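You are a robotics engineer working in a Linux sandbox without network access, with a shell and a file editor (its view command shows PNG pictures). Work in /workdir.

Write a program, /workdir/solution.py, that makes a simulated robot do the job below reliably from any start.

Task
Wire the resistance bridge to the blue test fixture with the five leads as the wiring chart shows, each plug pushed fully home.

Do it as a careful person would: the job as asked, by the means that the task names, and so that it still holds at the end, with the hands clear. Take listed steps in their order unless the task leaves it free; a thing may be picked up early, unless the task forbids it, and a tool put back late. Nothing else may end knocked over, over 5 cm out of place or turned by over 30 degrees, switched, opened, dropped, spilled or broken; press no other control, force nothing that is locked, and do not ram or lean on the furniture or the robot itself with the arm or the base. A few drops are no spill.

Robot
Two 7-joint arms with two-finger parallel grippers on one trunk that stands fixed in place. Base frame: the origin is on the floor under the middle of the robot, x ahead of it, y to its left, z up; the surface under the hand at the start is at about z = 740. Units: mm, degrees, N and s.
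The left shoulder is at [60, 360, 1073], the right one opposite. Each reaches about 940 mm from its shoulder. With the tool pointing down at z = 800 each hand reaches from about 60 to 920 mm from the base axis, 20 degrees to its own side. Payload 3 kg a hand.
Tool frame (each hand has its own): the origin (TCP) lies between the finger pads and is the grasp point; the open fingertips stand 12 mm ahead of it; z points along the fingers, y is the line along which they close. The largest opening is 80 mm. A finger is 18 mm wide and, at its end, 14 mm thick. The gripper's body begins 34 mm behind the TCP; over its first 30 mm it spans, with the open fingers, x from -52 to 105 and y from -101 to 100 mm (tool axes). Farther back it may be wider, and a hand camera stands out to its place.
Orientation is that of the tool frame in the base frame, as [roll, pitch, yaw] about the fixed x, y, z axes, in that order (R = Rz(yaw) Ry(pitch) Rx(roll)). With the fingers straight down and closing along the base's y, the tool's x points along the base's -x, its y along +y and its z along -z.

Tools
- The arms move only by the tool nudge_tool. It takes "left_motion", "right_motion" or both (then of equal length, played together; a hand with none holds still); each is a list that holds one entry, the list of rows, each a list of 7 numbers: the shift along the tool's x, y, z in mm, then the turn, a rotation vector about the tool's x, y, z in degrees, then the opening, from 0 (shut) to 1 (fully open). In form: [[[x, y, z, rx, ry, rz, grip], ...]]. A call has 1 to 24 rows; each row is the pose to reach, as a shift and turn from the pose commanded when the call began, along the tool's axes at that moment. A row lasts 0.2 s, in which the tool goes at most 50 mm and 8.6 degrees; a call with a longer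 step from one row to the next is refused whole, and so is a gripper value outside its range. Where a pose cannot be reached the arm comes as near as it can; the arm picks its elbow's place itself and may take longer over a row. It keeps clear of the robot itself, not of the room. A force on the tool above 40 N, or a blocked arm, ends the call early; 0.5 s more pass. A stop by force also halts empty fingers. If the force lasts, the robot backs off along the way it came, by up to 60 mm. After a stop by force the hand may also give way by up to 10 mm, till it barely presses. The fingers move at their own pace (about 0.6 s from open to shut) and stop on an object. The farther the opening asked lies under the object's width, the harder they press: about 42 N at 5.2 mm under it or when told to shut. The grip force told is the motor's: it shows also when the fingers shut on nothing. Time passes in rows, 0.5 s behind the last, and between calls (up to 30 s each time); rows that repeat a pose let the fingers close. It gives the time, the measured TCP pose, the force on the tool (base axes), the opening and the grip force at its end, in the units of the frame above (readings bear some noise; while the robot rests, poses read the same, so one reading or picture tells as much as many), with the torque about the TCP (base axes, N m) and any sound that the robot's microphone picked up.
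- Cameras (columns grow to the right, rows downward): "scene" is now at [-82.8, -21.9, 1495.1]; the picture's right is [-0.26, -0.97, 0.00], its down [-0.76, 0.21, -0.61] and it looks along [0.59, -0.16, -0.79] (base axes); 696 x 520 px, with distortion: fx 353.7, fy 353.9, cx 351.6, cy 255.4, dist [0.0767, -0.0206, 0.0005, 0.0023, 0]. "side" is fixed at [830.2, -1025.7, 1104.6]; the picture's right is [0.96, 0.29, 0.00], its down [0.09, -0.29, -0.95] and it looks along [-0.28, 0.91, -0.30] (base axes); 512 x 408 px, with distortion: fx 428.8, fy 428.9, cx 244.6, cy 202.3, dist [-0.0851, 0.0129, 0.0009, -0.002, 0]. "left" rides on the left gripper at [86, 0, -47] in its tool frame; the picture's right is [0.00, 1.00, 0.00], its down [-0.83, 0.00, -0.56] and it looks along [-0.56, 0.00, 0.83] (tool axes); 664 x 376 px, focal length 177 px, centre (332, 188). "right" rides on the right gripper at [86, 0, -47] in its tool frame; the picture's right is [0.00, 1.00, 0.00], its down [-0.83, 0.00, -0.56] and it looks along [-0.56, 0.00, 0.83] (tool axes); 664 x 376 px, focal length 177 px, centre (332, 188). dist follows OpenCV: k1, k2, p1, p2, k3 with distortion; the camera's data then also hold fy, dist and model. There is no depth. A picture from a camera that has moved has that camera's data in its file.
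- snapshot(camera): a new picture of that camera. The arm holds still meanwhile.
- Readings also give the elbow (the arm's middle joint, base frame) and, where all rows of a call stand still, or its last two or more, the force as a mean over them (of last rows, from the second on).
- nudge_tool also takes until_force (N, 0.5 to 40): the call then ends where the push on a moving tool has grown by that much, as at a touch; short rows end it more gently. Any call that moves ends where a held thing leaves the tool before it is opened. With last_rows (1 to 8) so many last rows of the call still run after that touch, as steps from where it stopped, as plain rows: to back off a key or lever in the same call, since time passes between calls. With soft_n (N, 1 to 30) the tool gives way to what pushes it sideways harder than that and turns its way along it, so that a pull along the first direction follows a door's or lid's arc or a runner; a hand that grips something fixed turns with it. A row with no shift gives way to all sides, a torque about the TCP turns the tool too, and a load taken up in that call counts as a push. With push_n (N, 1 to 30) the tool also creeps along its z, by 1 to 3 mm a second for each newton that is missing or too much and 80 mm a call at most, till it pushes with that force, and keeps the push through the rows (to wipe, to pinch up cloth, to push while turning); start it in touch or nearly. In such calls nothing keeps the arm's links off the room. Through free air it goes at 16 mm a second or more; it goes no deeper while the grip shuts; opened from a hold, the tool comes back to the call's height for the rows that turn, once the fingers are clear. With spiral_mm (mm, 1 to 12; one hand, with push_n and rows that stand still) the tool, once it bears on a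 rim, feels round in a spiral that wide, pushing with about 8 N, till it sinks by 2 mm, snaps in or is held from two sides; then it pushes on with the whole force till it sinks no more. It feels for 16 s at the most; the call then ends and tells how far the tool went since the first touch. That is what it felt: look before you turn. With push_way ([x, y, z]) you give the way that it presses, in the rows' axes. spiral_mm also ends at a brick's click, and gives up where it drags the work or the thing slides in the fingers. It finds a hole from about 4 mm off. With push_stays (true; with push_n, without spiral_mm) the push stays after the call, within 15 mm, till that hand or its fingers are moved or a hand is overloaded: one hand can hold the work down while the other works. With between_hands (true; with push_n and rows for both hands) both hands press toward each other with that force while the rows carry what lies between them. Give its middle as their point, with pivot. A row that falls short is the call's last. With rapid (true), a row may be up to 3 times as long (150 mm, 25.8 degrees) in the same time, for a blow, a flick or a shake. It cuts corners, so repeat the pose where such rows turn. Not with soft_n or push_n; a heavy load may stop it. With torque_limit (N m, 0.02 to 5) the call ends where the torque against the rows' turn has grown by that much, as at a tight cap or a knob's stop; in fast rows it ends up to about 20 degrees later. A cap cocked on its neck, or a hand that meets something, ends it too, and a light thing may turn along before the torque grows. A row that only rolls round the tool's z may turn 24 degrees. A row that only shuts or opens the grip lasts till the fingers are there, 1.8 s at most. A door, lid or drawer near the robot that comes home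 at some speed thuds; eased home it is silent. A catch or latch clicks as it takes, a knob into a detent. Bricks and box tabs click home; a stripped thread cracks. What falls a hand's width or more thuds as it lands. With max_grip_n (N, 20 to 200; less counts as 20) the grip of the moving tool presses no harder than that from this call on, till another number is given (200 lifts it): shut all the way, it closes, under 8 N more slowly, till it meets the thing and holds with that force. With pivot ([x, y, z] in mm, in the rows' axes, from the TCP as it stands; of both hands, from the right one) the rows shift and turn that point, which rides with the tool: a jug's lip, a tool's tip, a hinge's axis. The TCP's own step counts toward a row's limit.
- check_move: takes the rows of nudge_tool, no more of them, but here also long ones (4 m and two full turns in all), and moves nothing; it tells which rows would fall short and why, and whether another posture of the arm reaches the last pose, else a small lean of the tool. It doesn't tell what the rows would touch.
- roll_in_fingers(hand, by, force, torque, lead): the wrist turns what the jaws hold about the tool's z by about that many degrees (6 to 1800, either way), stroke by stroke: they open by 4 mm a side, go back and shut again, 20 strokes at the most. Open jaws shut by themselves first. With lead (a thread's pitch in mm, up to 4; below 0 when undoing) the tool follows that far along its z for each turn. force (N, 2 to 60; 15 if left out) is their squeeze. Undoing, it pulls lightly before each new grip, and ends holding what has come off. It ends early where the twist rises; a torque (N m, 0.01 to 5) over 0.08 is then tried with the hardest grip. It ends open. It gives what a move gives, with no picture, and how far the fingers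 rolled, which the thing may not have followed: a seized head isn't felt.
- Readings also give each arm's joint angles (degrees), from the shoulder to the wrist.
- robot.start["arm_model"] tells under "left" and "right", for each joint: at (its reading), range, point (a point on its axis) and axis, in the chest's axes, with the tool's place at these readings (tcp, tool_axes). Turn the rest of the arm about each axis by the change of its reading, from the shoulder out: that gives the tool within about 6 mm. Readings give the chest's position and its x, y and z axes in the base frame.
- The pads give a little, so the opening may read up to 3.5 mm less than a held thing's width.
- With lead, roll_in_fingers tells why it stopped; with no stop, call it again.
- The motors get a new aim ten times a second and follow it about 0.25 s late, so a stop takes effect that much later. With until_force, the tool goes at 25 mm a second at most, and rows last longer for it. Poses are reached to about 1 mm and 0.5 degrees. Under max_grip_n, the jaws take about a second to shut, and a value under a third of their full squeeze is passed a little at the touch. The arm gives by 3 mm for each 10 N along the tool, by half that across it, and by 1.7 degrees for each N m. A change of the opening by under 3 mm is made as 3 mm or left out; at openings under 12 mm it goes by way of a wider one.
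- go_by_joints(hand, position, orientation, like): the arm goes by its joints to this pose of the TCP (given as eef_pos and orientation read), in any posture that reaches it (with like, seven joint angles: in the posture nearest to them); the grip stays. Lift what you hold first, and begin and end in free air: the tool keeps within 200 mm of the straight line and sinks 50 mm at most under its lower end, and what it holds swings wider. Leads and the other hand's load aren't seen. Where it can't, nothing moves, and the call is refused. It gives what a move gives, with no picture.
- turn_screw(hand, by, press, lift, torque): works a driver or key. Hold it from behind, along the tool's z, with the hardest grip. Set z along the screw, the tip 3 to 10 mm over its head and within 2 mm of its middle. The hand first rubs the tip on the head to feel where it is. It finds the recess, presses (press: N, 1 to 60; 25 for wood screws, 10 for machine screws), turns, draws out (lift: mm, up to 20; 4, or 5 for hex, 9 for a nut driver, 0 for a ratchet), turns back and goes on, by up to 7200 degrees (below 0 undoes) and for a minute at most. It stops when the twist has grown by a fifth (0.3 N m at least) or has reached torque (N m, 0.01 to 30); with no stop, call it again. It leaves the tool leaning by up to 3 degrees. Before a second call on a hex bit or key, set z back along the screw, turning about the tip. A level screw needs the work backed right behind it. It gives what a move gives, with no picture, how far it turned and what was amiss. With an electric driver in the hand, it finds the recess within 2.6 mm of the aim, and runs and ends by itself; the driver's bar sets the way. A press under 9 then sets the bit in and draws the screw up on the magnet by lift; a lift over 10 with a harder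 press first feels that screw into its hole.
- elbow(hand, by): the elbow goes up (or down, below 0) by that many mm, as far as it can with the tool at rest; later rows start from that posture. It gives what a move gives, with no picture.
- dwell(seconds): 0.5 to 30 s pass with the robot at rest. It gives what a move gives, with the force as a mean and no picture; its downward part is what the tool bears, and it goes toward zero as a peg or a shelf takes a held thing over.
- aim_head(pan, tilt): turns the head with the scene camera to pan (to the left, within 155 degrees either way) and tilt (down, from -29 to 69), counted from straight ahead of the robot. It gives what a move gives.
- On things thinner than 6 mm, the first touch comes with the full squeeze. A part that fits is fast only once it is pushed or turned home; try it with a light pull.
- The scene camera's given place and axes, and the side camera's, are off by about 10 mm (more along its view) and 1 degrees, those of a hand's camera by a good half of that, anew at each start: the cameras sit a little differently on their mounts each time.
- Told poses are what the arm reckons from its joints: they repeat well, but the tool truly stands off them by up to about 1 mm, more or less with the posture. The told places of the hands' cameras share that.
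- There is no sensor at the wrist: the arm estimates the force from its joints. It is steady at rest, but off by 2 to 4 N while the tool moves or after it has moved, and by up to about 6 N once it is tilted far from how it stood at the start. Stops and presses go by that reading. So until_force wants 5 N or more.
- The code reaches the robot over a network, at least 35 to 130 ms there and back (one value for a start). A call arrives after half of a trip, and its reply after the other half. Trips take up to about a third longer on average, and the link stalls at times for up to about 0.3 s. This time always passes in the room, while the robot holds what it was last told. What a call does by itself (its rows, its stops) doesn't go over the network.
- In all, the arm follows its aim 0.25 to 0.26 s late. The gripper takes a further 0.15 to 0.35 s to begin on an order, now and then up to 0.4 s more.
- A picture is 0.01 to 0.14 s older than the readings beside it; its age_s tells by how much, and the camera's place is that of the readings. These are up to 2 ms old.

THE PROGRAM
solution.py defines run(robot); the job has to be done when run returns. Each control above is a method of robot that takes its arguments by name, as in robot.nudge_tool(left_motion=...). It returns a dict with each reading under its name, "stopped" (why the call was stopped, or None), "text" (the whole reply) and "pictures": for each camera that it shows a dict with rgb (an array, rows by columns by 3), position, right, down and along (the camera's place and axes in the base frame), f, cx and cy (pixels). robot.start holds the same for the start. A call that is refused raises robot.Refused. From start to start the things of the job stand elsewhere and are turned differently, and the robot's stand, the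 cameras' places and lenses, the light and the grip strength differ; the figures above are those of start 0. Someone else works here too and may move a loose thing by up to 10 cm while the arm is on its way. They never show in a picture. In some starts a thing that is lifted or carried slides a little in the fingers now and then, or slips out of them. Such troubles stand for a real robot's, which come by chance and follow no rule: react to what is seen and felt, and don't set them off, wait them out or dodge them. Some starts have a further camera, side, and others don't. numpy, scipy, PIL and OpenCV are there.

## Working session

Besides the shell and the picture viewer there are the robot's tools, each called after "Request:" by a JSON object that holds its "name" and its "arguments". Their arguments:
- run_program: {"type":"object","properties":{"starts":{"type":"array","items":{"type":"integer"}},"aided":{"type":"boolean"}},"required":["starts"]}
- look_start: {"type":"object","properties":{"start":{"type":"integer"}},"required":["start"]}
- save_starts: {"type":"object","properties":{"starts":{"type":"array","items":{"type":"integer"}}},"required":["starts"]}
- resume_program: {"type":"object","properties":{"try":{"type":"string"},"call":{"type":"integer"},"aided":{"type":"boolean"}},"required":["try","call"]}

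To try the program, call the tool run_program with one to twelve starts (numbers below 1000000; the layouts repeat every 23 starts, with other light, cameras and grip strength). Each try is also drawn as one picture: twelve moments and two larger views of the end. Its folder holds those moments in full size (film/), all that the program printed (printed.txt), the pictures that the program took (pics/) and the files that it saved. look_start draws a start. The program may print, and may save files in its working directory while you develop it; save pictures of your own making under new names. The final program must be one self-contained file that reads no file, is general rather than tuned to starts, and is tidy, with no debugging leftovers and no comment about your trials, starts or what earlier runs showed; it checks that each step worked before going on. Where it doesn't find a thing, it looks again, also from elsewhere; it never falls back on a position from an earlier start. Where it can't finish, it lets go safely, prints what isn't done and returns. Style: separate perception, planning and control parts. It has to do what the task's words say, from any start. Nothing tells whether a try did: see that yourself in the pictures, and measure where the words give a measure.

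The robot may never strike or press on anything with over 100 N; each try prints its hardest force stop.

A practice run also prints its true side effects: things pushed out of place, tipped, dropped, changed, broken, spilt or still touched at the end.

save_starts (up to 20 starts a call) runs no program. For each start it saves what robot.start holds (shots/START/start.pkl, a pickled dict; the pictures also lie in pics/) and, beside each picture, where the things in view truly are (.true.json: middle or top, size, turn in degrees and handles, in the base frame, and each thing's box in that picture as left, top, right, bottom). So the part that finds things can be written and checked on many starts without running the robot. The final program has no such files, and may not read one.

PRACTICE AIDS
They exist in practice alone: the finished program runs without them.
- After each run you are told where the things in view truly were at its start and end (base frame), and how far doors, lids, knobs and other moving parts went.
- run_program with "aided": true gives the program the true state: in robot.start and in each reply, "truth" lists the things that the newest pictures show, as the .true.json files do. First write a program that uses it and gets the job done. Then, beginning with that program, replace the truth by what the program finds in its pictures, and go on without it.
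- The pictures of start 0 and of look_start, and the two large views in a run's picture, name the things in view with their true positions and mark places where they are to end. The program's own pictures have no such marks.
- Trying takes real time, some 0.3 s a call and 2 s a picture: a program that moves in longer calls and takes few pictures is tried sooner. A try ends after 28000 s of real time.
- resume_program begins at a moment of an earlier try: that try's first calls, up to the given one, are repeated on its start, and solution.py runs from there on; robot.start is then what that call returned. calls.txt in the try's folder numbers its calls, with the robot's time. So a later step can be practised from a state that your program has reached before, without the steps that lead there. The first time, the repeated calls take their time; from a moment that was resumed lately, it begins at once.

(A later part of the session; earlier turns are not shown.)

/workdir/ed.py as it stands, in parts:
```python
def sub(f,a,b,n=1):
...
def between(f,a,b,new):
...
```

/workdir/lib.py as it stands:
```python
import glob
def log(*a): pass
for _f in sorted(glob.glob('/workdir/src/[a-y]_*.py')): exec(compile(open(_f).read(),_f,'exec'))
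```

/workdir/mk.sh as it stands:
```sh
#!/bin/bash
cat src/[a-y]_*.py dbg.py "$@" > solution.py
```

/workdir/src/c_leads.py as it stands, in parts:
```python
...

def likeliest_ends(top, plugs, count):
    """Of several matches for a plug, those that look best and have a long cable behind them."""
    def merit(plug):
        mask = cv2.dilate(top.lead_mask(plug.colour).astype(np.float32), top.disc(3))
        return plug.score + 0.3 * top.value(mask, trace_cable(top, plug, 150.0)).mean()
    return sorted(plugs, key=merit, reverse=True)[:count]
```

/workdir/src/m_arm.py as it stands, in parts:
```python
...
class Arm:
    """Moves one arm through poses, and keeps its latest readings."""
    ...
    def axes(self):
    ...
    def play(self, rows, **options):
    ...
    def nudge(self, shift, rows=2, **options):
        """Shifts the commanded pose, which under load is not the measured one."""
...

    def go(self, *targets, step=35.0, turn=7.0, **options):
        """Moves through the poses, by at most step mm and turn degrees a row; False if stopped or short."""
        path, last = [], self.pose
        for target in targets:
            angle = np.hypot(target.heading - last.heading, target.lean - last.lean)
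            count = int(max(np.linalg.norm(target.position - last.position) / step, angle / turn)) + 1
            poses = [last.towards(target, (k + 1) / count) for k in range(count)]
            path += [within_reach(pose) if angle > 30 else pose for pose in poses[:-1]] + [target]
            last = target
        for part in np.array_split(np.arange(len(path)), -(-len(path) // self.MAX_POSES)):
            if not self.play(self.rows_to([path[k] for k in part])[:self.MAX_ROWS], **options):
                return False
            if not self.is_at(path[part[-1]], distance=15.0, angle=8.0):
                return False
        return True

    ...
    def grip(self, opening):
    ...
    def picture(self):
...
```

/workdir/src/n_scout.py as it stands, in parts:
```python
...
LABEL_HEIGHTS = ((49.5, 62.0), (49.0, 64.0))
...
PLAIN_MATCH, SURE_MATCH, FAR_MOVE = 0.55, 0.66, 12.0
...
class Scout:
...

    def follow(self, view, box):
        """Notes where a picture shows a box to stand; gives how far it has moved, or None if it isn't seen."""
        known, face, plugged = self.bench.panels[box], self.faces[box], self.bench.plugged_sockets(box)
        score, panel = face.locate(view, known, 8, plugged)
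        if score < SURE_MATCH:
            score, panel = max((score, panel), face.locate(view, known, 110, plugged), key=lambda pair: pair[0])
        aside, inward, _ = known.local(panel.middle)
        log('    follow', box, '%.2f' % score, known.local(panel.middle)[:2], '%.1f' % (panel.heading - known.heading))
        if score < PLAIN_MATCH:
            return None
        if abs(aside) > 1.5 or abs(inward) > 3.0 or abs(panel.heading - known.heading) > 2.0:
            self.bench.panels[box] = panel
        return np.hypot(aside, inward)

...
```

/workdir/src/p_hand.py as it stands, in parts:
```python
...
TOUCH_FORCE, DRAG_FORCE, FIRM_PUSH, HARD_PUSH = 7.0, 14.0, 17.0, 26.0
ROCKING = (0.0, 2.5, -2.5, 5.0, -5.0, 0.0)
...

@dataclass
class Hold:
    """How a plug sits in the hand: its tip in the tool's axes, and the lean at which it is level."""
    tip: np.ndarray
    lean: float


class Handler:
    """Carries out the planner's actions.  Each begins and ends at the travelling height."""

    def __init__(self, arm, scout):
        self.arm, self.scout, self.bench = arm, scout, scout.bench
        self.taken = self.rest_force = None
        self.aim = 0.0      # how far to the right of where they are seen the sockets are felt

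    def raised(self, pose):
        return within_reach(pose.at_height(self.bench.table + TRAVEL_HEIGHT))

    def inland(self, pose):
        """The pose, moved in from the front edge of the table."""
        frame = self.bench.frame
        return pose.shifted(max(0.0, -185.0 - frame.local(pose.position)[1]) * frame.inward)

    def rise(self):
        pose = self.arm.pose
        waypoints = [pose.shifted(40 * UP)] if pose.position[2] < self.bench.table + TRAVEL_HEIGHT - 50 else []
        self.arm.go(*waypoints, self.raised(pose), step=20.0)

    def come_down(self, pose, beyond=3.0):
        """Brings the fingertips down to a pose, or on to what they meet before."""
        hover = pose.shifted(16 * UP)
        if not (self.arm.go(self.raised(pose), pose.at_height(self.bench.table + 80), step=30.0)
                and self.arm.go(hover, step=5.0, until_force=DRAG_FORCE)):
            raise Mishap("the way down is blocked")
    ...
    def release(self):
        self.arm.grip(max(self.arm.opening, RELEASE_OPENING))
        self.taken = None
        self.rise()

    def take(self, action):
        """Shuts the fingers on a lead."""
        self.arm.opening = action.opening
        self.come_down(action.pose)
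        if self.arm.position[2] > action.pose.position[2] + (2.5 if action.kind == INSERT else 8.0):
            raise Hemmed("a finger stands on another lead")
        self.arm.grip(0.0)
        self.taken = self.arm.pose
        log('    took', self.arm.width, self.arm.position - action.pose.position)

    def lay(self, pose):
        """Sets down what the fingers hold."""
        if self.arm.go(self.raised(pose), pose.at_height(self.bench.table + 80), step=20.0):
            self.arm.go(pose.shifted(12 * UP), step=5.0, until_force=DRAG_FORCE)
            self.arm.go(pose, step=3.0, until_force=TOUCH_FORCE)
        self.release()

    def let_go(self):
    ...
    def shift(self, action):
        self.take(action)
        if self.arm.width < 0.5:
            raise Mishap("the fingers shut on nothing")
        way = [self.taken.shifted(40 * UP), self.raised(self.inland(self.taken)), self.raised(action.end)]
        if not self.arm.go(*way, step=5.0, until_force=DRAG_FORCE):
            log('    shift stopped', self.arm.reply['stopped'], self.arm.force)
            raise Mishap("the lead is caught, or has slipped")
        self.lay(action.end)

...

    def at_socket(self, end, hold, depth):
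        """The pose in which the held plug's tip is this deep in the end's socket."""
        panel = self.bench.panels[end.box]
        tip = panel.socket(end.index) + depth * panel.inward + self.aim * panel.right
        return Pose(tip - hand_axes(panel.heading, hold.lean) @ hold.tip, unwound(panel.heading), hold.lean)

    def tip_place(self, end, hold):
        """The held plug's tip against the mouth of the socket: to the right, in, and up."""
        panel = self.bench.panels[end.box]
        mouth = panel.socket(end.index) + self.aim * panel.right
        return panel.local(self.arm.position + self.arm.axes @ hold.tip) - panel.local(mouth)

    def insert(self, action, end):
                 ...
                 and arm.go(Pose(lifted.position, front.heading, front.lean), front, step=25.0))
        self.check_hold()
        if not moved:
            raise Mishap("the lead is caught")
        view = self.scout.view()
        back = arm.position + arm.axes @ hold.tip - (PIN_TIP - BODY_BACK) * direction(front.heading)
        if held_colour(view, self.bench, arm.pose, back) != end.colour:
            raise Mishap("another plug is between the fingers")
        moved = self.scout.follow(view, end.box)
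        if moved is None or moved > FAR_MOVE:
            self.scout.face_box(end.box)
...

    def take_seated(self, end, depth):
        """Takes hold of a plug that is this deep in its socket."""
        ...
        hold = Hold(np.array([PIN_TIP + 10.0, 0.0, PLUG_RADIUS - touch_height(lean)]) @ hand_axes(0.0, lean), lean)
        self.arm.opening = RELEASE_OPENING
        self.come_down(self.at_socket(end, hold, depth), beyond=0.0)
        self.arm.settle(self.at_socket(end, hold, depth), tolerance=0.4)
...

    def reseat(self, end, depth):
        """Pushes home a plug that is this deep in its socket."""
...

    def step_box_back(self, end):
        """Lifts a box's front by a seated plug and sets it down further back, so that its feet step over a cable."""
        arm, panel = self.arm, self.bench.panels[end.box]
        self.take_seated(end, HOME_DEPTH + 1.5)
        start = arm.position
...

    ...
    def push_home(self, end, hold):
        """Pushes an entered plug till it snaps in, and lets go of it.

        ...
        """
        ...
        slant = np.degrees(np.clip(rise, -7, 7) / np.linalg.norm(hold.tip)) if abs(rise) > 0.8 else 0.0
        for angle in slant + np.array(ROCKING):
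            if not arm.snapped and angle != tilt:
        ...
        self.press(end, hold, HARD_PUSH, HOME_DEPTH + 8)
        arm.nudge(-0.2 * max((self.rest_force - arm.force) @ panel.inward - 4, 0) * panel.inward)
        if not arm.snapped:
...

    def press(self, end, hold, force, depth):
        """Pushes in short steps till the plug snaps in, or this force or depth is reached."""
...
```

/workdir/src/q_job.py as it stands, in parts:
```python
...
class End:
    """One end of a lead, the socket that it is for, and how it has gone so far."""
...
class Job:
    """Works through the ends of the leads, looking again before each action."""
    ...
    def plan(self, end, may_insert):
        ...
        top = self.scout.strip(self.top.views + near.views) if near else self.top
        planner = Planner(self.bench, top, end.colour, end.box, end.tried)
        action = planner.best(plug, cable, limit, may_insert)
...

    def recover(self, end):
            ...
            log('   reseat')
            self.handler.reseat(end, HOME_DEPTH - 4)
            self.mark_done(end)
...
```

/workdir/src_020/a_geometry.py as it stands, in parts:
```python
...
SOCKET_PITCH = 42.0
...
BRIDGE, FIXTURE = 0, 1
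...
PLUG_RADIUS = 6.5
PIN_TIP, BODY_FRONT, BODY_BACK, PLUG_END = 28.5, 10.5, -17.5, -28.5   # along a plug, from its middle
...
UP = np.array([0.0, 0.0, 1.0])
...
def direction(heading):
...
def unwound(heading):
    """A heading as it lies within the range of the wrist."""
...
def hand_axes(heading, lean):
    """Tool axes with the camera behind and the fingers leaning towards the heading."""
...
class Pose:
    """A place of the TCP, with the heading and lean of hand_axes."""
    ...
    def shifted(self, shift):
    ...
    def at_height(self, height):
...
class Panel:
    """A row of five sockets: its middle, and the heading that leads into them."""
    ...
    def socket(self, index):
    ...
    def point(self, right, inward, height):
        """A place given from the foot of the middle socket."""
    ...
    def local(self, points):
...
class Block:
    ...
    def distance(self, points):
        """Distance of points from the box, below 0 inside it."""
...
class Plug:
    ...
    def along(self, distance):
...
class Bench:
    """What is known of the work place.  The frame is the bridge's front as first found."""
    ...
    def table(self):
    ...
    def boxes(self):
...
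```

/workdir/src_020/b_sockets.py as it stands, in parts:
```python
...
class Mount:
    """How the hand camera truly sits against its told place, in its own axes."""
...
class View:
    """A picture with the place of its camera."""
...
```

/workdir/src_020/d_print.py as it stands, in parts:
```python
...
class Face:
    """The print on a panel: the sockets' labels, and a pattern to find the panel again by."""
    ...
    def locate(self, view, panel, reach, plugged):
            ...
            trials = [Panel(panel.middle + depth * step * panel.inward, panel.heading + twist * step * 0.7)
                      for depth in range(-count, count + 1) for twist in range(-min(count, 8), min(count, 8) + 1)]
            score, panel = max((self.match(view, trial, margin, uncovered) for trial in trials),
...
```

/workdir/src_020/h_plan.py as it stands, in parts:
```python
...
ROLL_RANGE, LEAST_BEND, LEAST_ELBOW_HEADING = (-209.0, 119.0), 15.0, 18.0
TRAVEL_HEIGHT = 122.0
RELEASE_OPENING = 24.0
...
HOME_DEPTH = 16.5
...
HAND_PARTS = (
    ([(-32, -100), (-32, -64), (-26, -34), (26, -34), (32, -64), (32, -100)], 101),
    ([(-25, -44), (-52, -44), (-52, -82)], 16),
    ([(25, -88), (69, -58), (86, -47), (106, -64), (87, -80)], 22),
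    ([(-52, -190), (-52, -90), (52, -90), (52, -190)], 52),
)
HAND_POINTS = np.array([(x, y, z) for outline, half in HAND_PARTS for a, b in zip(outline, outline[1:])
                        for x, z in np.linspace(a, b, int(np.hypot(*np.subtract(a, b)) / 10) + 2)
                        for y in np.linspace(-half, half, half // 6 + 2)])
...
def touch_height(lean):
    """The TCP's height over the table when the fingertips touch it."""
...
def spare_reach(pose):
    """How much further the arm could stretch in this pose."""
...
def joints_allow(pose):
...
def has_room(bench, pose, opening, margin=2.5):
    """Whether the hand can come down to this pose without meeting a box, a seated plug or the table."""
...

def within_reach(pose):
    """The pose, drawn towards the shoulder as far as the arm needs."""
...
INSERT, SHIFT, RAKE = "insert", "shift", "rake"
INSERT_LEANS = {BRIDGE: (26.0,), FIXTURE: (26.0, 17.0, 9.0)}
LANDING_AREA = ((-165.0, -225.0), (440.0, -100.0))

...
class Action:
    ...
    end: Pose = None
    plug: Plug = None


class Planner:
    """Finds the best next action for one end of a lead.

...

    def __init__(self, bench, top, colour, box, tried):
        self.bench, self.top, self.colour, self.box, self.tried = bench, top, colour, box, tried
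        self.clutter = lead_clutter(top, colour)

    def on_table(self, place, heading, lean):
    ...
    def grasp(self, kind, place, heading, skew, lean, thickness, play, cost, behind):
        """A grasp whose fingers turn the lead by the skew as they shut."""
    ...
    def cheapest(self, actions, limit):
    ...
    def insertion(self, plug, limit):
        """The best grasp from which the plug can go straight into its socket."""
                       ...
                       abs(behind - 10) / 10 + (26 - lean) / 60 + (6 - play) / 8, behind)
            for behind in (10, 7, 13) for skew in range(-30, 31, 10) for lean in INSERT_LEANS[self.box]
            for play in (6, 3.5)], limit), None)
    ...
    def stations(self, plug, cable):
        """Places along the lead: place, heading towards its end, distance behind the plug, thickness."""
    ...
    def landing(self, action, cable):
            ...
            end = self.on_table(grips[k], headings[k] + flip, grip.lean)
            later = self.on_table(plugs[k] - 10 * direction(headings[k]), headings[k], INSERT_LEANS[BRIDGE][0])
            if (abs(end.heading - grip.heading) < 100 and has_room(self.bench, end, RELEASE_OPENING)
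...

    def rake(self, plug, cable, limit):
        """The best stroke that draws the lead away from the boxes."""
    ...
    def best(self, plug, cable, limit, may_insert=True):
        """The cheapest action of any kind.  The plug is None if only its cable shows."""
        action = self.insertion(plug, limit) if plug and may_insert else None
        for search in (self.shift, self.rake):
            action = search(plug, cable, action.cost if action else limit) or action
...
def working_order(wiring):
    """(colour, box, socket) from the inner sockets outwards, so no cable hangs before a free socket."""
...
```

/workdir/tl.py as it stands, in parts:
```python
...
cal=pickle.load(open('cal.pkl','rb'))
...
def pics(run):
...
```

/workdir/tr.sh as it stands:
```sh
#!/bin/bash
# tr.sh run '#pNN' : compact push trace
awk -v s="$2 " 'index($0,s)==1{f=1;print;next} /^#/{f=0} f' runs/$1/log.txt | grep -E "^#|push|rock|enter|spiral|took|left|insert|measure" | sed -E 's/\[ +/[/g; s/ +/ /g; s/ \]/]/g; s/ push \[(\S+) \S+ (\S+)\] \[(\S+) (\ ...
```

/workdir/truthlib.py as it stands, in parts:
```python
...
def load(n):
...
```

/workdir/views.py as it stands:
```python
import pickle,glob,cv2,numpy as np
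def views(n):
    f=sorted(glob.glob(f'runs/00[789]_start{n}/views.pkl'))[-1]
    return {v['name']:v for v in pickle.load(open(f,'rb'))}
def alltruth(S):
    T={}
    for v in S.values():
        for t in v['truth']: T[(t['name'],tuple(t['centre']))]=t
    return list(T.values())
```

View /workdir/v/a.png

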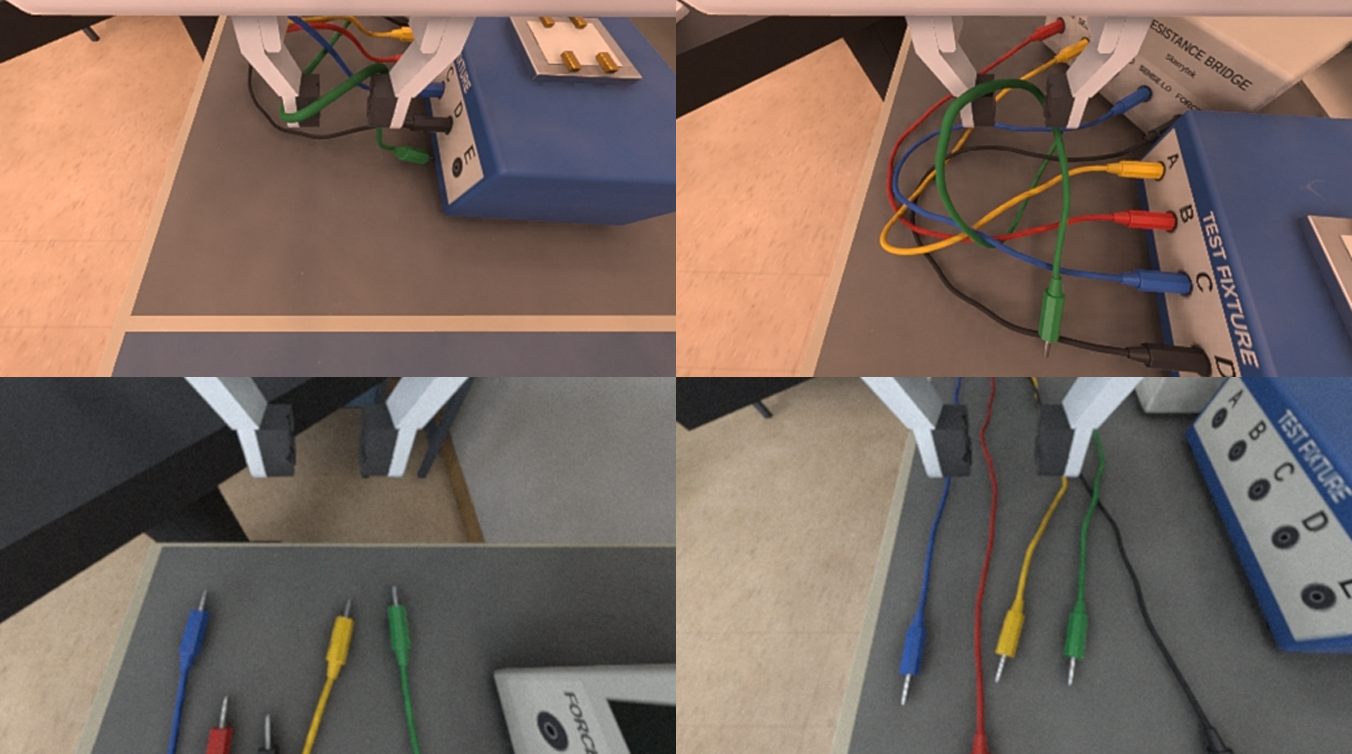

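```bash
cd /workdir && cat > t38.py <<'E'
from tl import *
seen={}
for run in sorted(glob.glob('runs/02[01]*')):
    n=int(run.split('start')[1])
    t,s,P,w,k=pickle.load(open(run+'/cal.pkl','rb'))[:5]; P=[Panel(*p) for p in P]; b=Bench(P[0],P,w)
    def pose(box,index,lean,depth,behind=10,rock=0):
        tip=np.array([PIN_TIP+behind,0,PLUG_RADIUS-touch_height(lean)])@hand_axes(0.,lean)
        p=P[box]; return Pose(p.socket(index)+depth*p.inward-hand_axes(p.heading,lean+rock)@tip,p.heading,lean+rock)
    def clear(*a,**k):
        q=pose(*a,**k); body=q.position+HAND_POINTS@q.axes.T
        return min(x.distance(body).min() for x in b.boxes())
    def deepest(box,index,lean,behind=10):
        return max([d for d in range(-30,31) if clear(box,index,lean,d,behind)>0],default=-99)
    c=P[1].local(P[0].point(113,0,0)); d=P[0].local(P[1].point(-116,0,0))
    seen[n%23]='%2d %d corner %4.0f %4.0f | f1 deepest 9/17/26/26b13/34/42/46: %s | f2 %d | b5 %d'%(n%23,n,c[0],c[1],[deepest(1,0,*a) for a in ((9,),(17,),(26,),(26,13),(34,),(42,),(46,))],deepest(1,1,9),deepest(0,4,26))
print('\n'.join(seen[k] for k in sorted(seen)))
print('bridge rocking',[(r,round(clear(0,2,26,16.5,rock=r),1),round(clear(0,2,26,16.5,7,rock=r),1)) for r in (5,0,-2.5,-5,-7.5,-10)])
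print('fixture rocking lean 9',[(r,round(clear(1,3,9,16.5,rock=r),1)) for r in (5,0,-2.5,-5,-7.5,-10)])
E
python t38.py; ./tr.sh 021_start153 '#p50'; ./tr.sh 021_start142 '#p19'
```

```text
 0 115 corner -139  -20 | f1 deepest 9/17/26/26b13/34/42/46: [-9, -3, 4, 7, 10, 16, 19] | f2 -4 | b5 27
 1 139 corner -139   -4 | f1 deepest 9/17/26/26b13/34/42/46: [11, 17, 23, 26, 29, 30, 30] | f2 13 | b5 27
 2 117 corner -145  -17 | f1 deepest 9/17/26/26b13/34/42/46: [0, 6, 12, 15, 18, 24, 27] | f2 30 | b5 27
 3 118 corner -135   21 | f1 deepest 9/17/26/26b13/34/42/46: [30, 30, 30, 30, 30, 30, 30] | f2 30 | b5 27
 4 142 corner -135  -15 | f1 deepest 9/17/26/26b13/34/42/46: [-5, 1, 7, 10, 13, 19, 22] | f2 1 | b5 27
 5 120 corner -127   -9 | f1 deepest 9/17/26/26b13/34/42/46: [-2, 4, 11, 14, 17, 23, 26] | f2 5 | b5 27
 6 121 corner -133    7 | f1 deepest 9/17/26/26b13/34/42/46: [24, 30, 30, 30, 30, 30, 30] | f2 24 | b5 27
 7 145 corner -128   12 | f1 deepest 9/17/26/26b13/34/42/46: [29, 30, 30, 30, 30, 30, 30] | f2 29 | b5 27
 8 123 corner -133   21 | f1 deepest 9/17/26/26b13/34/42/46: [30, 30, 30, 30, 30, 30, 30] | f2 30 | b5 27
 9 124 corner -131    1 | f1 deepest 9/17/26/26b13/34/42/46: [10, 16, 22, 25, 28, 30, 30] | f2 16 | b5 27
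10 148 corner -133   16 | f1 deepest 9/17/26/26b13/34/42/46: [30, 30, 30, 30, 30, 30, 30] | f2 30 | b5 27
11 149 corner -148  -23 | f1 deepest 9/17/26/26b13/34/42/46: [-12, -6, 0, 3, 6, 12, 15] | f2 30 | b5 27
12 150 corner -133  -32 | f1 deepest 9/17/26/26b13/34/42/46: [-15, -9, -2, 1, 4, 10, 12] | f2 -15 | b5 27
13 151 corner -146    4 | f1 deepest 9/17/26/26b13/34/42/46: [19, 25, 30, 30, 30, 30, 30] | f2 30 | b5 27
14 129 corner -149  -14 | f1 deepest 9/17/26/26b13/34/42/46: [-1, 6, 12, 15, 18, 24, 27] | f2 30 | b5 27
15 153 corner -145  -36 | f1 deepest 9/17/26/26b13/34/42/46: [-20, -14, -8, -5, -2, 4, 7] | f2 30 | b5 27
16 154 corner -144    7 | f1 deepest 9/17/26/26b13/34/42/46: [22, 28, 30, 30, 30, 30, 30] | f2 30 | b5 27
17 132 corner -148  -13 | f1 deepest 9/17/26/26b13/34/42/46: [3, 9, 16, 19, 22, 28, 30] | f2 30 | b5 27
18 156 corner -140    3 | f1 deepest 9/17/26/26b13/34/42/46: [16, 22, 29, 30, 30, 30, 30] | f2 20 | b5 27
19 157 corner -140   -5 | f1 deepest 9/17/26/26b13/34/42/46: [12, 18, 25, 28, 30, 30, 30] | f2 12 | b5 27
20 135 corner -152   12 | f1 deepest 9/17/26/26b13/34/42/46: [30, 30, 30, 30, 30, 30, 30] | f2 30 | b5 27
21 159 corner -145   31 | f1 deepest 9/17/26/26b13/34/42/46: [30, 30, 30, 30, 30, 30, 30] | f2 30 | b5 27
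22 137 corner -130   33 | f1 deepest 9/17/26/26b13/34/42/46: [30, 30, 30, 30, 30, 30, 30] | f2 30 | b5 20
bridge rocking [(5, np.float64(4.4), np.float64(4.6)), (0, np.float64(3.1), np.float64(1.6)), (-2.5, np.float64(2.4), np.float64(2.3)), (-5, np.float64(3.0), np.float64(2.2)), (-7.5, np.float64(2.4), np.float64(0.3)), (-10, np.float64(1.5), np.float64(0.9))]
fixture rocking lean 9 [(5, np.float64(5.5)), (0, np.float64(2.9)), (-2.5, np.float64(3.2)), (-5, np.float64(3.8)), (-7.5, np.float64(4.4)), (-10, np.float64(4.9))]
#p50 c199 the yellow lead to socket 1 of the fixture t=358  measure 0.90 -> 0.89 dip -0.7 lift 1.3 [-0. 0.5]  insert 1.3 beh 10 hd -73 lean 26 op 20 [342.9 -153.] None  took 11.5 [0.4 -0.5 -0.2]  enter 0.0 [-0.1 3.8 0.6] aim 0.0 False  spiral [-0.6 10. 1.5] it sank and bears a False  
  rock 2.2 9.9:4.8,2.6,-0.6 9.9:6.8,2.2,-0.2 9.9:11.3,3.7,0.6 9.9:15.4,5.2,1.2 9.9:19.3,6.6,2.1  
  rock 4.7 10.:20.8,8.,5.4  
  rock -0.3  
  rock 7.2  
  rock -2.8  
  rock 2.2 12.1:18.4,4.8,0.7 12.2:22.,6.,1.4 12.2:26.3,7.5,2.1  left in [25.4 23.8 -0.1] 
#p19 c68 the yellow lead to socket 1 of the fixture t=106  measure 0.91 -> 0.91 dip -1.2 lift 1.7 [0.3 -0.3]  insert 1.0 beh 10 hd -55 lean 9 op 23 [396.1 -95.9] None  took 11.6 [-0.1 0. -0.2]  enter 0.0 [0.1 5.9 0.] aim 0.1 False  spiral [-0. 10.4 0.] it sank and bears a False 10.4:3.7,1.6,0.5 10.4:8.8,2.1,1.8 10.4:11.4,3.4,2.4 10.4:16.4,4.1,3.4 10.6:20.2,3.9,4.3  
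  rock 2.5  
  rock -2.5  
  rock 5.0  
  rock -5.0  
  rock 0.0 13.:17.,3.,0.7 13.:21.8,3.6,2.9 13.:26.5,4.2,3.9  left in [27.8 21. 0.1] 
```

```bash
cd /workdir && cat > /tmp/p1.py <<'E'
from ed import *
sub('h_plan.py','''def within_reach(pose):''','''def clears(boxes, pose):
    """Whether the hand's body keeps off these boxes."""
    return all(box.distance(pose.position + HAND_POINTS @ pose.axes.T).min() > 0 for box in boxes)


def within_reach(pose):''')
sub('h_plan.py','''INSERT_LEANS = {BRIDGE: (26.0,), FIXTURE: (26.0, 17.0, 9.0)}
''','''INSERT_LEAN, STEEPER_LEANS, RESEAT_LEANS = 26.0, (17.0, 9.0), (34.0, 40.0, 45.0)
''')
sub('h_plan.py','''@dataclass
class Action:''','''@dataclass
class Hold:
    """How a plug sits in the hand: its tip in the tool's axes, and the lean at which it is level."""
    tip: np.ndarray
    lean: float

    @classmethod
    def usual(cls, lean):
        return cls(np.array([PIN_TIP + 10.0, 0.0, PLUG_RADIUS - touch_height(lean)]) @ hand_axes(0.0, lean), lean)

    def at_socket(self, panel, index, depth):
        """The pose in which the plug's tip is this deep in a socket."""
        tip = panel.socket(index) + depth * panel.inward
        return Pose(tip - hand_axes(panel.heading, self.lean) @ self.tip, unwound(panel.heading), self.lean)


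def passes_bridge(bench, box, index, lean):
    """Whether the hand can push a plug home at this lean.  Its ends are slimmer than HAND_PARTS has them."""
    depth = HOME_DEPTH if box == BRIDGE else HOME_DEPTH - 12.0
    return clears(bench.boxes(), Hold.usual(lean).at_socket(bench.panels[box], index, depth))


def insert_leans(bench, box, index):
    steeper = STEEPER_LEANS if box == FIXTURE else ()
    return [INSERT_LEAN] + [lean for lean in steeper if passes_bridge(bench, box, index, lean)]


def reseat_lean(bench, box, index):
    return next((lean for lean in RESEAT_LEANS if passes_bridge(bench, box, index, lean)), RESEAT_LEANS[-1])


@dataclass
class Action:''')
sub('h_plan.py','''    def __init__(self, bench, top, colour, box, tried):
        self.bench, self.top, self.colour, self.box, self.tried = bench, top, colour, box, tried
''','''    def __init__(self, bench, top, colour, leans, tried):
        self.bench, self.top, self.colour, self.leans, self.tried = bench, top, colour, leans, tried
''')
sub('h_plan.py','for lean in INSERT_LEANS[self.box]','for lean in self.leans')
sub('h_plan.py','headings[k], INSERT_LEANS[BRIDGE][0])','headings[k], INSERT_LEAN)')
sub('q_job.py','Planner(self.bench, top, end.colour, end.box, end.tried)','Planner(self.bench, top, end.colour, insert_leans(self.bench, end.box, end.index), end.tried)')
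between('p_hand.py','@dataclass\nclass Hold:','class Handler:','')
between('p_hand.py','    def at_socket(self','    def tip_place','''    def at_socket(self, end, hold, depth):
        panel = self.bench.panels[end.box]
        return hold.at_socket(panel, end.index, depth).shifted(self.aim * panel.right)

''')
between('p_hand.py','    def take_seated(','        self.arm.opening = RELEASE_OPENING\n        self.come_down(self.at_socket','''    def take_seated(self, end, depth, lean):
        """Takes hold of a plug that is this deep in its socket."""
        hold = Hold.usual(lean)
''')
between('p_hand.py','    def reseat(','    def step_box_back','''    def reseat(self, end):
        """Pushes home a plug that has been left in its socket."""
        hold = self.take_seated(end, HOME_DEPTH - 5, reseat_lean(self.bench, end.box, end.index))
        place = self.bench.panels[end.box].point((end.index - 2) * SOCKET_PITCH, -130, touch_height(INSERT_LEAN))
        self.taken = Pose(place, self.arm.pose.heading, INSERT_LEAN)
        self.push_home(end, hold)

''')
sub('p_hand.py','self.take_seated(end, HOME_DEPTH + 1.5)','self.take_seated(end, HOME_DEPTH + 1.5, INSERT_LEAN)')
sub('q_job.py','self.handler.reseat(end, HOME_DEPTH - 4)','self.handler.reseat(end)')
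between('p_hand.py','        for angle in slant + np.array(ROCKING):','        arm.nudge(-0.2 * max(','''        pivot = panel.socket(end.index) + 4 * panel.inward
        for angle in slant + np.array(ROCKING):
            if not arm.snapped and angle != tilt and self.may_tilt(end, hold, angle - tilt, pivot):
                arm.tilt(angle - tilt, pivot)
                log('      rock %.1f' % angle, self.tip_place(end, hold), '%.1f' % arm.pose.lean, 'SNAP' * arm.snapped)
                tilt = angle
            self.press(end, hold, FIRM_PUSH, HOME_DEPTH + 4)
        self.press(end, hold, HARD_PUSH, HOME_DEPTH + 5)
''')
sub('p_hand.py','''    def press(self, end''','''    def may_tilt(self, end, hold, angle, pivot):
        """Whether the hand, tilted by so much, would keep off the box till the plug is home."""
        pose, rest = self.arm.pose, max(HOME_DEPTH - self.tip_place(end, hold)[1], 0.0)
        tilted = replace(pose, lean=pose.lean + angle)
        tilted.position = pivot + tilted.axes @ pose.axes.T @ (pose.position - pivot) + rest * direction(pose.heading)
        return angle > 0 or clears([self.bench.boxes()[end.box]], tilted)

    def press(self, end''')
E
PYTHONPATH=. python /tmp/p1.py && cat > t39.py <<'E'
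from tl import *
seen={}
for run in sorted(glob.glob('runs/02[01]*')):
    n=int(run.split('start')[1])
    t,s,P,w,k=pickle.load(open(run+'/cal.pkl','rb'))[:5]; P=[Panel(*p) for p in P]; b=Bench(P[0],P,w)
    s='%2d '%(n%23)
    for box in (0,1):
        for i in range(5):
            l=reseat_lean(b,box,i); q=Hold.usual(l).at_socket(P[box],i,12); up=within_reach(q.at_height(b.table+122))
            s+=' %d%s%s'%(l,'' if box==0 else '/%d'%min(insert_leans(b,box,i)),'' if joints_allow(q) and joints_allow(up) and spare_reach(q)>0 else '!')
    seen[n%23]=s
print('\n'.join(seen[k] for k in sorted(seen) if '!' in seen[k] or '/26' in seen[k]))
E
python t39.py
cat > e12.py <<'E'
def run(robot):
    arm=Arm(robot,'right'); arm.opening=24.
    t,s,P,w,k=pickle.load(open('/workdir/runs/021_start159/cal.pkl','rb'))[:5]; P=[Panel(*p) for p in P]
    def pic(name): arm.picture(); log(name,arm.force,P[0].local(arm.position),arm.reply['stopped'])
    pic('start')
    arm.go(Pose(P[0].point(0,-110,122),P[0].heading,0.)); pic('centre')
    arm.grip(80.); pic('open')
    for y in (1,-1):
        arm.play([[0,45.*y,0,0,0,0,1.],[0,45.*y,0,0,0,0,1.],[0,-45.*y,0,0,0,0,1.],[0,-45.*y,0,0,0,0,1.],[0,0,0,0,0,0,1.]],rapid=True); pic('shake')
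    arm.go(Pose(P[0].point(0,-110,170),P[0].heading,0.))
    for a in (55.,-55.):
        arm.play([[0,0,0,a*k/8,0,0,1.] for k in (1,2,3,4,5,6,7,8,8,8)]); pic('roll')
        arm.play([[0,0,0,-a*k/8,0,0,1.] for k in (1,2,3,4,5,6,7,8)]); pic('back')
E
./mk.sh e12.py; sed -n 556,566p runs/021_start159/calls.txt
```

```text
 0  34 34 34 34 34 34/26 34/26 34/9 34/9 34/9
 4  34 34 34 34 34 34/26 34/17 34/9 34/9 34/9
11  34 34 34 34 34 34/26 34/9 34/9 34/9 34/9
12  34 34 34 34 34 40/26 40/26 34/9 34/9 34/9
15  34 34 34 34 34 45/26 34/9 34/9 34/9 34/9
556 951.0 s nudge_tool
557 952.0 s nudge_tool
558 953.4 s nudge_tool
559 954.8 s nudge_tool
560 956.4 s nudge_tool
561 957.4 s nudge_tool
562 958.1 s nudge_tool
563 959.5 s nudge_tool
564 959.6 s snapshot
565 960.9 s elbow
566 961.7 s nudge_tool
```

Request:
{"name": "resume_program", "arguments": {"try": "021_start159", "call": 562}}

```text
start 159: the program ran to its end; ended at 976 s after 18 calls; force stops 0; side effects: none; picture: runs/022_start159/film.png
truly, at the start (base frame, mm): blue test lead middle [598.0, -184.0, 742.0]; blue banana plug middle [410.0, -9.0, 746.0], turned 47.0 degrees; blue banana plug middle [786.0, -358.0, 746.0], turned 47.0 degrees; red test lead middle [637.0, -170.0, 742.0]; red banana plug middle [451.0, 7.0, 746.0], turned 46.0 degrees; red banana plug middle [823.0, -346.0, 746.0], turned 46.0 degrees; black test lead middle [657.0, -115.0, 742.0]; black banana plug middle [471.0, 62.0, 746.0], turned 46.0 degrees; black banana plug middle [842.0, -293.0, 746.0], turned 46.0 degrees; yellow test lead middle [648.0, -59.0, 742.0]; yellow banana plug middle [467.0, 123.0, 746.0], turned 45.0 degrees; yellow banana plug middle [830.0, -240.0, 746.0], turned 45.0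 degrees; green test lead middle [675.0, -32.0, 742.0]; green banana plug middle [494.0, 149.0, 746.0], turned 45.0 degrees; green banana plug middle [857.0, -213.0, 746.0], turned 45.0 degrees; resistance bridge middle [679.0, 153.0, 792.0], turned -45.0 degrees
truly, at the end (base frame, mm): blue test lead middle [584.0, -137.0, 756.0]; blue banana plug middle [648.0, 68.0, 780.0], turned -48.0 degrees; blue banana plug middle [716.0, -312.0, 747.0], turned 65.0 degrees; red test lead middle [589.0, -45.0, 760.0]; red banana plug middle [560.0, 158.0, 780.0], turned -47.0 degrees; red banana plug middle [761.0, -77.0, 780.0], turned 142.0 degrees; black test lead middle [659.0, -123.0, 761.0]; black banana plug middle [676.0, 37.0, 780.0], turned -48.0 degrees; black banana plug middle [829.0, -127.0, 780.0], turned 143.0 degrees; yellow test lead middle [580.0, 38.0, 809.0]; yellow banana plug middle [590.0, 129.0, 780.0], turned -45.0 degrees; yellow banana plug middle [728.0, -50.0, 780.0], turned 142.0 degrees; green test lead middle [530.0, -22.0, 752.0]; green banana plug middle [618.0, 98.0, 780.0], turned -48.0 degrees; green banana plug middle [670.0, -168.0, 747.0], turned 55.0 degrees; resistance bridge middle [683.0, 157.0, 792.0], turned -48.0 degrees
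```

```bash
cd /workdir && cat > t40.py <<'E'
from tl import *
R=pics('runs/'+sys.argv[1]); idx=[int(i) for i in sys.argv[2:]] or range(len(R))
ims=[cv2.cvtColor(R[i]['pic']['rgb'][::-1,::-1],cv2.COLOR_RGB2BGR)[30:260,170:494] for i in idx]
while len(ims)%5: ims.append(0*ims[0])
cv2.imwrite('v/a.png',np.vstack([np.hstack(ims[i:i+5]) for i in range(0,len(ims),5)]))
E
python t40.py 022_start159; cut -c1-100 runs/022_start159/log.txt
```

```text
start [-0.7 -0.7 -3.8] [-85.3 -10.  122.2] None
centre [-1.5 -0.1 -0.8] [  -1.1 -110.   123.4] None
open [-1.8  0.1 -0.5] [  -0.9 -109.6  122.6] None
shake [-0.4 -0.7 -0.3] [  -1.3 -109.7  122.3] None
shake [ 0.  -0.2 -0.4] [  -0.5 -109.8  122.9] None
roll [-1.   0.1  0.3] [  -0.7 -110.   169.8] None
back [-1.4 -1.7 -1. ] [  -1.  -109.6  169.7] None
roll [-0.6  1.3 -2.3] [  -0.4 -110.2  169.6] None
back [-1.   0.1 -0.7] [  -0.7 -110.   169.5] None
```

View /workdir/v/a.png

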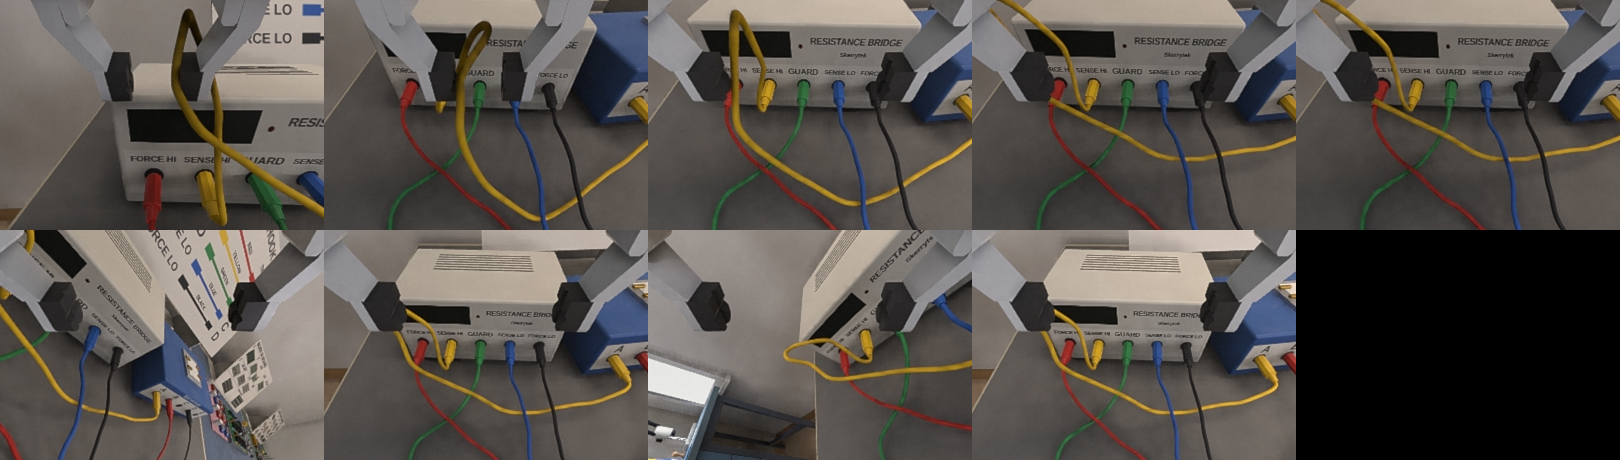

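```bash
cd /workdir && cat > e12.py <<'E'
def run(robot):
    arm=Arm(robot,'right'); arm.opening=24.
    t,s,P,w,k=pickle.load(open('/workdir/runs/021_start142/cal.pkl','rb'))[:5]; P=[Panel(*p) for p in P]
    def pic(name): arm.picture(); log(name,arm.force,P[0].local(arm.position),arm.reply['stopped'])
    pic('start')
    arm.grip(80.); pic('open')
    p=arm.pose
    arm.go(p.shifted(50*UP)); pic('up')
    y=p.axes[:,1]
    arm.go(p.shifted(50*UP+30*y)); pic('y+')
    arm.go(p.shifted(50*UP-30*y)); pic('y-')
    arm.go(p.shifted(50*UP))
    for a in (55.,-55.):
        arm.play([[0,0,0,a*k/8,0,0,1.] for k in (1,2,3,4,5,6,7,8,8,8)]); pic('roll')
        arm.play([[0,0,0,-a*k/8,0,0,1.] for k in (1,2,3,4,5,6,7,8)]); pic('back')
E
./mk.sh e12.py
```

```text
(no output)
```

Request:
{"name": "resume_program", "arguments": {"try": "021_start142", "call": 624}}

```text
start 142: the program ran to its end; ended at 1133 s after 18 calls; force stops 0; side effects: none; picture: runs/023_start142/film.png
truly, at the start (base frame, mm): blue test lead middle [498.0, -159.0, 742.0]; blue banana plug middle [313.0, 18.0, 746.0], turned 46.0 degrees; blue banana plug middle [684.0, -336.0, 746.0], turned 46.0 degrees; red test lead middle [528.0, -144.0, 742.0]; red banana plug middle [343.0, 35.0, 746.0], turned 46.0 degrees; red banana plug middle [712.0, -321.0, 746.0], turned 46.0 degrees; black test lead middle [529.0, -76.0, 742.0]; black banana plug middle [341.0, 98.0, 746.0], turned 47.0 degrees; black banana plug middle [718.0, -250.0, 746.0], turned 47.0 degrees; yellow test lead middle [594.0, -70.0, 742.0]; yellow banana plug middle [415.0, 113.0, 746.0], turned 44.0 degrees; yellow banana plug middle [774.0, -254.0, 746.0], turned 44.0 degrees; green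 test lead middle [633.0, -62.0, 742.0]; green banana plug middle [454.0, 122.0, 746.0], turned 44.0 degrees; green banana plug middle [811.0, -246.0, 746.0], turned 44.0 degrees; resistance bridge middle [608.0, 153.0, 792.0], turned -45.0 degrees
truly, at the end (base frame, mm): blue test lead middle [538.0, -72.0, 764.0]; blue banana plug middle [577.0, 63.0, 780.0], turned -45.0 degrees; blue banana plug middle [717.0, -87.0, 780.0], turned 127.0 degrees; red test lead middle [508.0, -38.0, 764.0]; red banana plug middle [489.0, 153.0, 780.0], turned -45.0 degrees; red banana plug middle [692.0, -54.0, 780.0], turned 127.0 degrees; black test lead middle [565.0, -109.0, 758.0]; black banana plug middle [607.0, 34.0, 780.0], turned -45.0 degrees; black banana plug middle [742.0, -121.0, 780.0], turned 126.0 degrees; yellow test lead middle [513.0, -44.0, 768.0]; yellow banana plug middle [519.0, 124.0, 780.0], turned 135.0 degrees; yellow banana plug middle [667.0, -20.0, 780.0], turned 127.0 degrees; green test lead middle [459.0, -96.0, 711.0]; green banana plug middle [548.0, 93.0, 780.0], turned -45.0 degrees; green banana plug middle [412.0, -157.0, 523.0], turned -85.0 degrees; test fixture middle [787.0, -35.0, 785.0], turned -53.0 degrees
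```

```bash
cd /workdir && python t40.py 023_start142; cut -c1-100 runs/023_start142/log.txt
```

```text
start [0.3 1.5 0.9] [ 164.7 -187.4  121.7] None
open [1.  1.3 1.3] [ 165.3 -187.8  120.7] None
up [-0.6  5.2 -2.1] [ 164.2 -187.1  170.5] None
y+ [-1.   1.3 -0.5] [ 185.  -165.6  170.8] None
y- [ 0.7  2.  -0.9] [ 147.3 -210.6  171.2] None
roll [1.6 0.8 0.2] [ 165.4 -187.9  171. ] None
back [ 0.6 -0.2  1.4] [ 165.6 -188.   171.1] None
roll [-2.  -0.5  0.9] [ 165.4 -188.1  170.6] None
back [0.6 1.7 0.6] [ 165.5 -188.8  170.8] None
```

View /workdir/v/a.png

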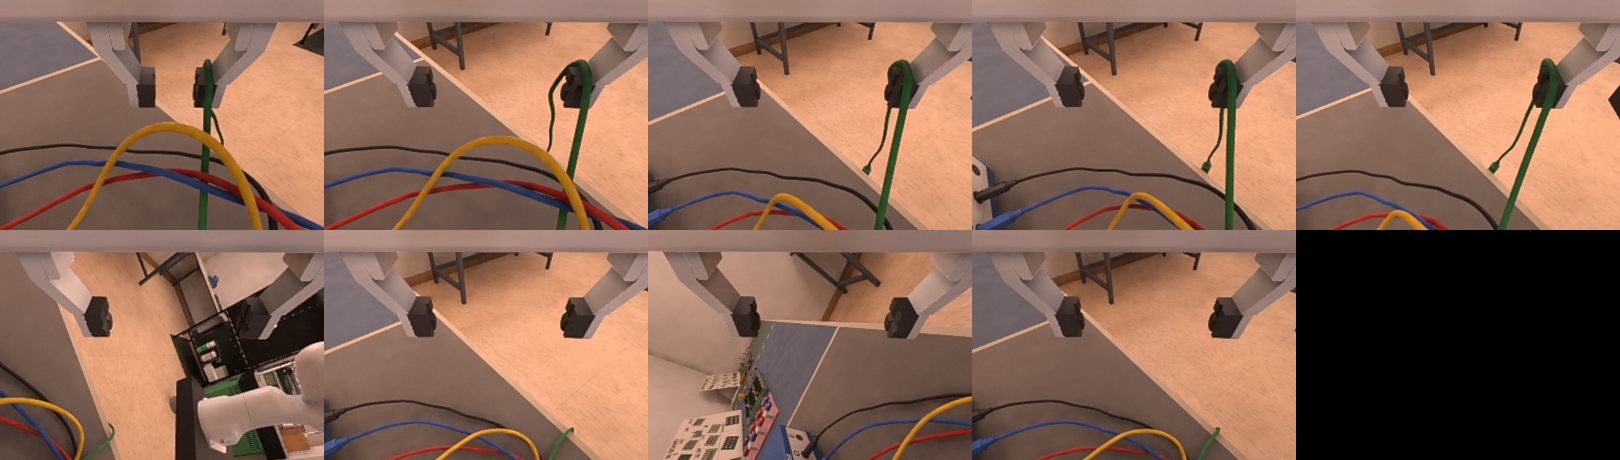

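```bash
cd /workdir && cat > /tmp/p1.py <<'E'
from ed import *
sub('c_leads.py','''def likeliest_ends(''','''def hangs_on_fingers(before, after):
    """Whether anything beyond the fingertips has moved while the fingers opened between two pictures."""
    column, row = before.centre.astype(int)
    old, new = (cv2.GaussianBlur(view.rgb, (0, 0), 1.0)[row - 60:row + 34, column - 130:column + 130]
                for view in (before, after))
    near = np.ones((5, 5), np.uint8)
    change = np.maximum(new - cv2.dilate(old, near), cv2.erode(old, near) - new).max(axis=-1)
    log('    hangs', (change > 0.2 * np.median(old)).sum())
    return (change > 0.2 * np.median(old)).sum() > 60


def likeliest_ends(''')
sub('d_print.py','for twist in range(-min(count, 8), min(count, 8) + 1)]','for twist in range(-min(count, 12), min(count, 12) + 1)]')
sub('n_scout.py','''    def follow(self, view, box):
        """Notes where a picture shows a box to stand; gives how far it has moved, or None if it isn't seen."""
''','''    def follow(self, view, box, proof=PLAIN_MATCH):
        """Notes where a picture shows a box to stand; gives how far it has moved, or None if it isn't seen.

        A move is only believed if the match is as good as the proof asked for.
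        """
''')
between('n_scout.py','        if score < PLAIN_MATCH:','        return np.hypot(aside, inward)','''        moved = abs(aside) > 1.5 or abs(inward) > 3.0 or abs(panel.heading - known.heading) > 2.0
        if score < (proof if moved else PLAIN_MATCH):
            return None
        if moved:
            self.bench.panels[box] = panel
''')
sub('p_hand.py','self.scout.follow(view, end.box)','self.scout.follow(view, end.box, SURE_MATCH)')
sub('m_arm.py','''    def go(self,''','''    def sway(self, angle):
        """Tips the hand sideways, and back again."""
        shares = [*np.linspace(0, 1, 9)[1:], 1.0, 1.0, *np.linspace(1, 0, 9)[1:]]
        return self.play([[0.0, 0.0, 0.0, float(share * angle), 0.0, 0.0, self.opening / self.FULL_OPENING]
                          for share in shares])

    def go(self,''')
sub('h_plan.py','TRAVEL_HEIGHT = 122.0','TRAVEL_HEIGHT, CLEAR_HEIGHT = 122.0, 180.0')
between('p_hand.py','    def raised(self, pose):','    def inland(','''    def raised(self, pose, height=TRAVEL_HEIGHT):
        return within_reach(pose.at_height(self.bench.table + height))

''')
sub('p_hand.py','''self.arm.go(*waypoints, self.raised(pose), step=20.0)''','''self.arm.go(*waypoints, self.raised(pose, TRAVEL_HEIGHT + 6), step=20.0)''')
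sub('p_hand.py','''        self.taken = None
        self.rise()

''','''        self.taken = None
        self.rise()
        self.shed()

    def shed(self):
        """Leaves no cable on the fingers, where it would drag the boxes along."""
        arm = self.arm
        for angle in (55.0, 60.0, 64.0):
            before = self.scout.view()
            arm.grip(arm.FULL_OPENING)
            if not hangs_on_fingers(before, self.scout.view()):
                arm.go(self.raised(arm.pose, CLEAR_HEIGHT))
                break
            if arm.go(self.raised(replace(arm.pose, lean=0.0), CLEAR_HEIGHT), step=5.0, until_force=DRAG_FORCE):
                arm.sway(angle)
                arm.sway(-angle)
            arm.grip(RELEASE_OPENING)
        arm.opening = RELEASE_OPENING

''')
sub('p_hand.py','''        way = [self.taken.shifted(40 * UP), self.raised(self.inland(self.taken)), self.raised(action.end)]
''','''        way = [self.taken.shifted(40 * UP), self.raised(self.inland(self.taken)), *action.via, self.raised(action.end)]
''')
sub('h_plan.py','''    plug: Plug = None


class Planner''','''    plug: Plug = None
    via: tuple = ()


class Planner''')
sub('h_plan.py','''LANDING_AREA = ''','''BRINK = -240.0      # a cable that is lost from sight further out than this hangs over the table's edge
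LANDING_AREA = ''')
sub('h_plan.py','''    def rake(self, plug, cable, limit):''','''    def haul(self, cable, limit):
        """A shift that draws a hanging end up onto the table.  It takes one long pull, or the plug falls back."""
        frame = self.bench.frame
        actions = [self.grasp(SHIFT, place, heading + flip, skew, 0.0, thickness, 4.5, 2.0 + behind / 40, behind)
                   for place, heading, behind, thickness in self.stations(None, cable)
                   for flip in (0, 180) for skew in range(-45, 46, 15)]
        for action in self.cheapest(actions, limit):
            right = frame.local(action.pose.position)[0]
            action.via = (within_reach(replace(action.pose, position=frame.point(right, 10.0, CLEAR_HEIGHT))),)
            for inward in (-100.0, -120.0, -140.0, -160.0):
                action.end = self.on_table(frame.point(right, inward, 0.0), action.pose.heading, 0.0)
                if has_room(self.bench, action.end, RELEASE_OPENING):
                    return action
        return None

    def rake(self, plug, cable, limit):''')
sub('h_plan.py','''        action = self.insertion(plug, limit) if plug and may_insert else None
''','''        if plug is None and self.bench.frame.local(cable[0])[1] < BRINK:
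            return self.haul(cable, limit)
        action = self.insertion(plug, limit) if plug and may_insert else None
''')
E
PYTHONPATH=. python /tmp/p1.py && python - <<'E'
from tl import *
import lib
lib.log=print
for run,a,b in (('022_start159',1,2),('023_start142',0,1),('022_start159',3,4),('022_start159',6,8),('023_start142',6,8)):
    R=pics('runs/'+run); hangs_on_fingers(*(View(R[i]['pic'],Mount()) for i in (a,b)))
E
cat > res.py <<'E'
def resume(run,npics,again=()):
    """prepare() from the recorded state of an earlier try"""
    def prepare(self):
        import glob
        d='/workdir/runs/'+run; R=[]
        with open(d+'/pics.pkl','rb') as f:
            for _ in range(13): p=pickle.load(f); p['pic']['rgb']=cv2.imdecode(p['pic']['rgb'],cv2.IMREAD_UNCHANGED); R.append(p)
        t,s,P,w,k=pickle.load(open(d+'/cal.pkl','rb')); sc=self.scout; sc.mount=Mount(t,s); P=[Panel(*p) for p in P]
        sc.faces=[Face(View(R[k-2+i]['pic'],sc.mount,24.),P[i],LABEL_HEIGHTS[i]) for i in (0,1)]
        with open(d+'/state.pkl','rb') as f:
            while True:
                st=pickle.load(f)
                if st[0]==npics: break
        sc.bench=self.bench=Bench(P[0],[Panel(*p) for p in st[2]],w,dict(st[3])); self.handler=Handler(self.arm,sc); self.handler.aim=st[4]
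        self.arm.opening=RELEASE_OPENING
        self.ends=[End(*e) for e in working_order(dict(red=(0,1),yellow=(1,0),green=(2,4),blue=(3,2),black=(4,3)))]
        for e in self.ends: e.at_socket=(e.box,e.index) in again
        pickle.dump((t,s,[(p.middle,p.heading) for p in P],w,0),open('cal.pkl','wb'))
    Job.prepare=prepare
E
echo "resume('021_start142',96)" > e12.py; ./mk.sh dbg2.py res.py e12.py
```

```text
    hangs 2816
    hangs 7053
    hangs 0
    hangs 240
    hangs 5791
```

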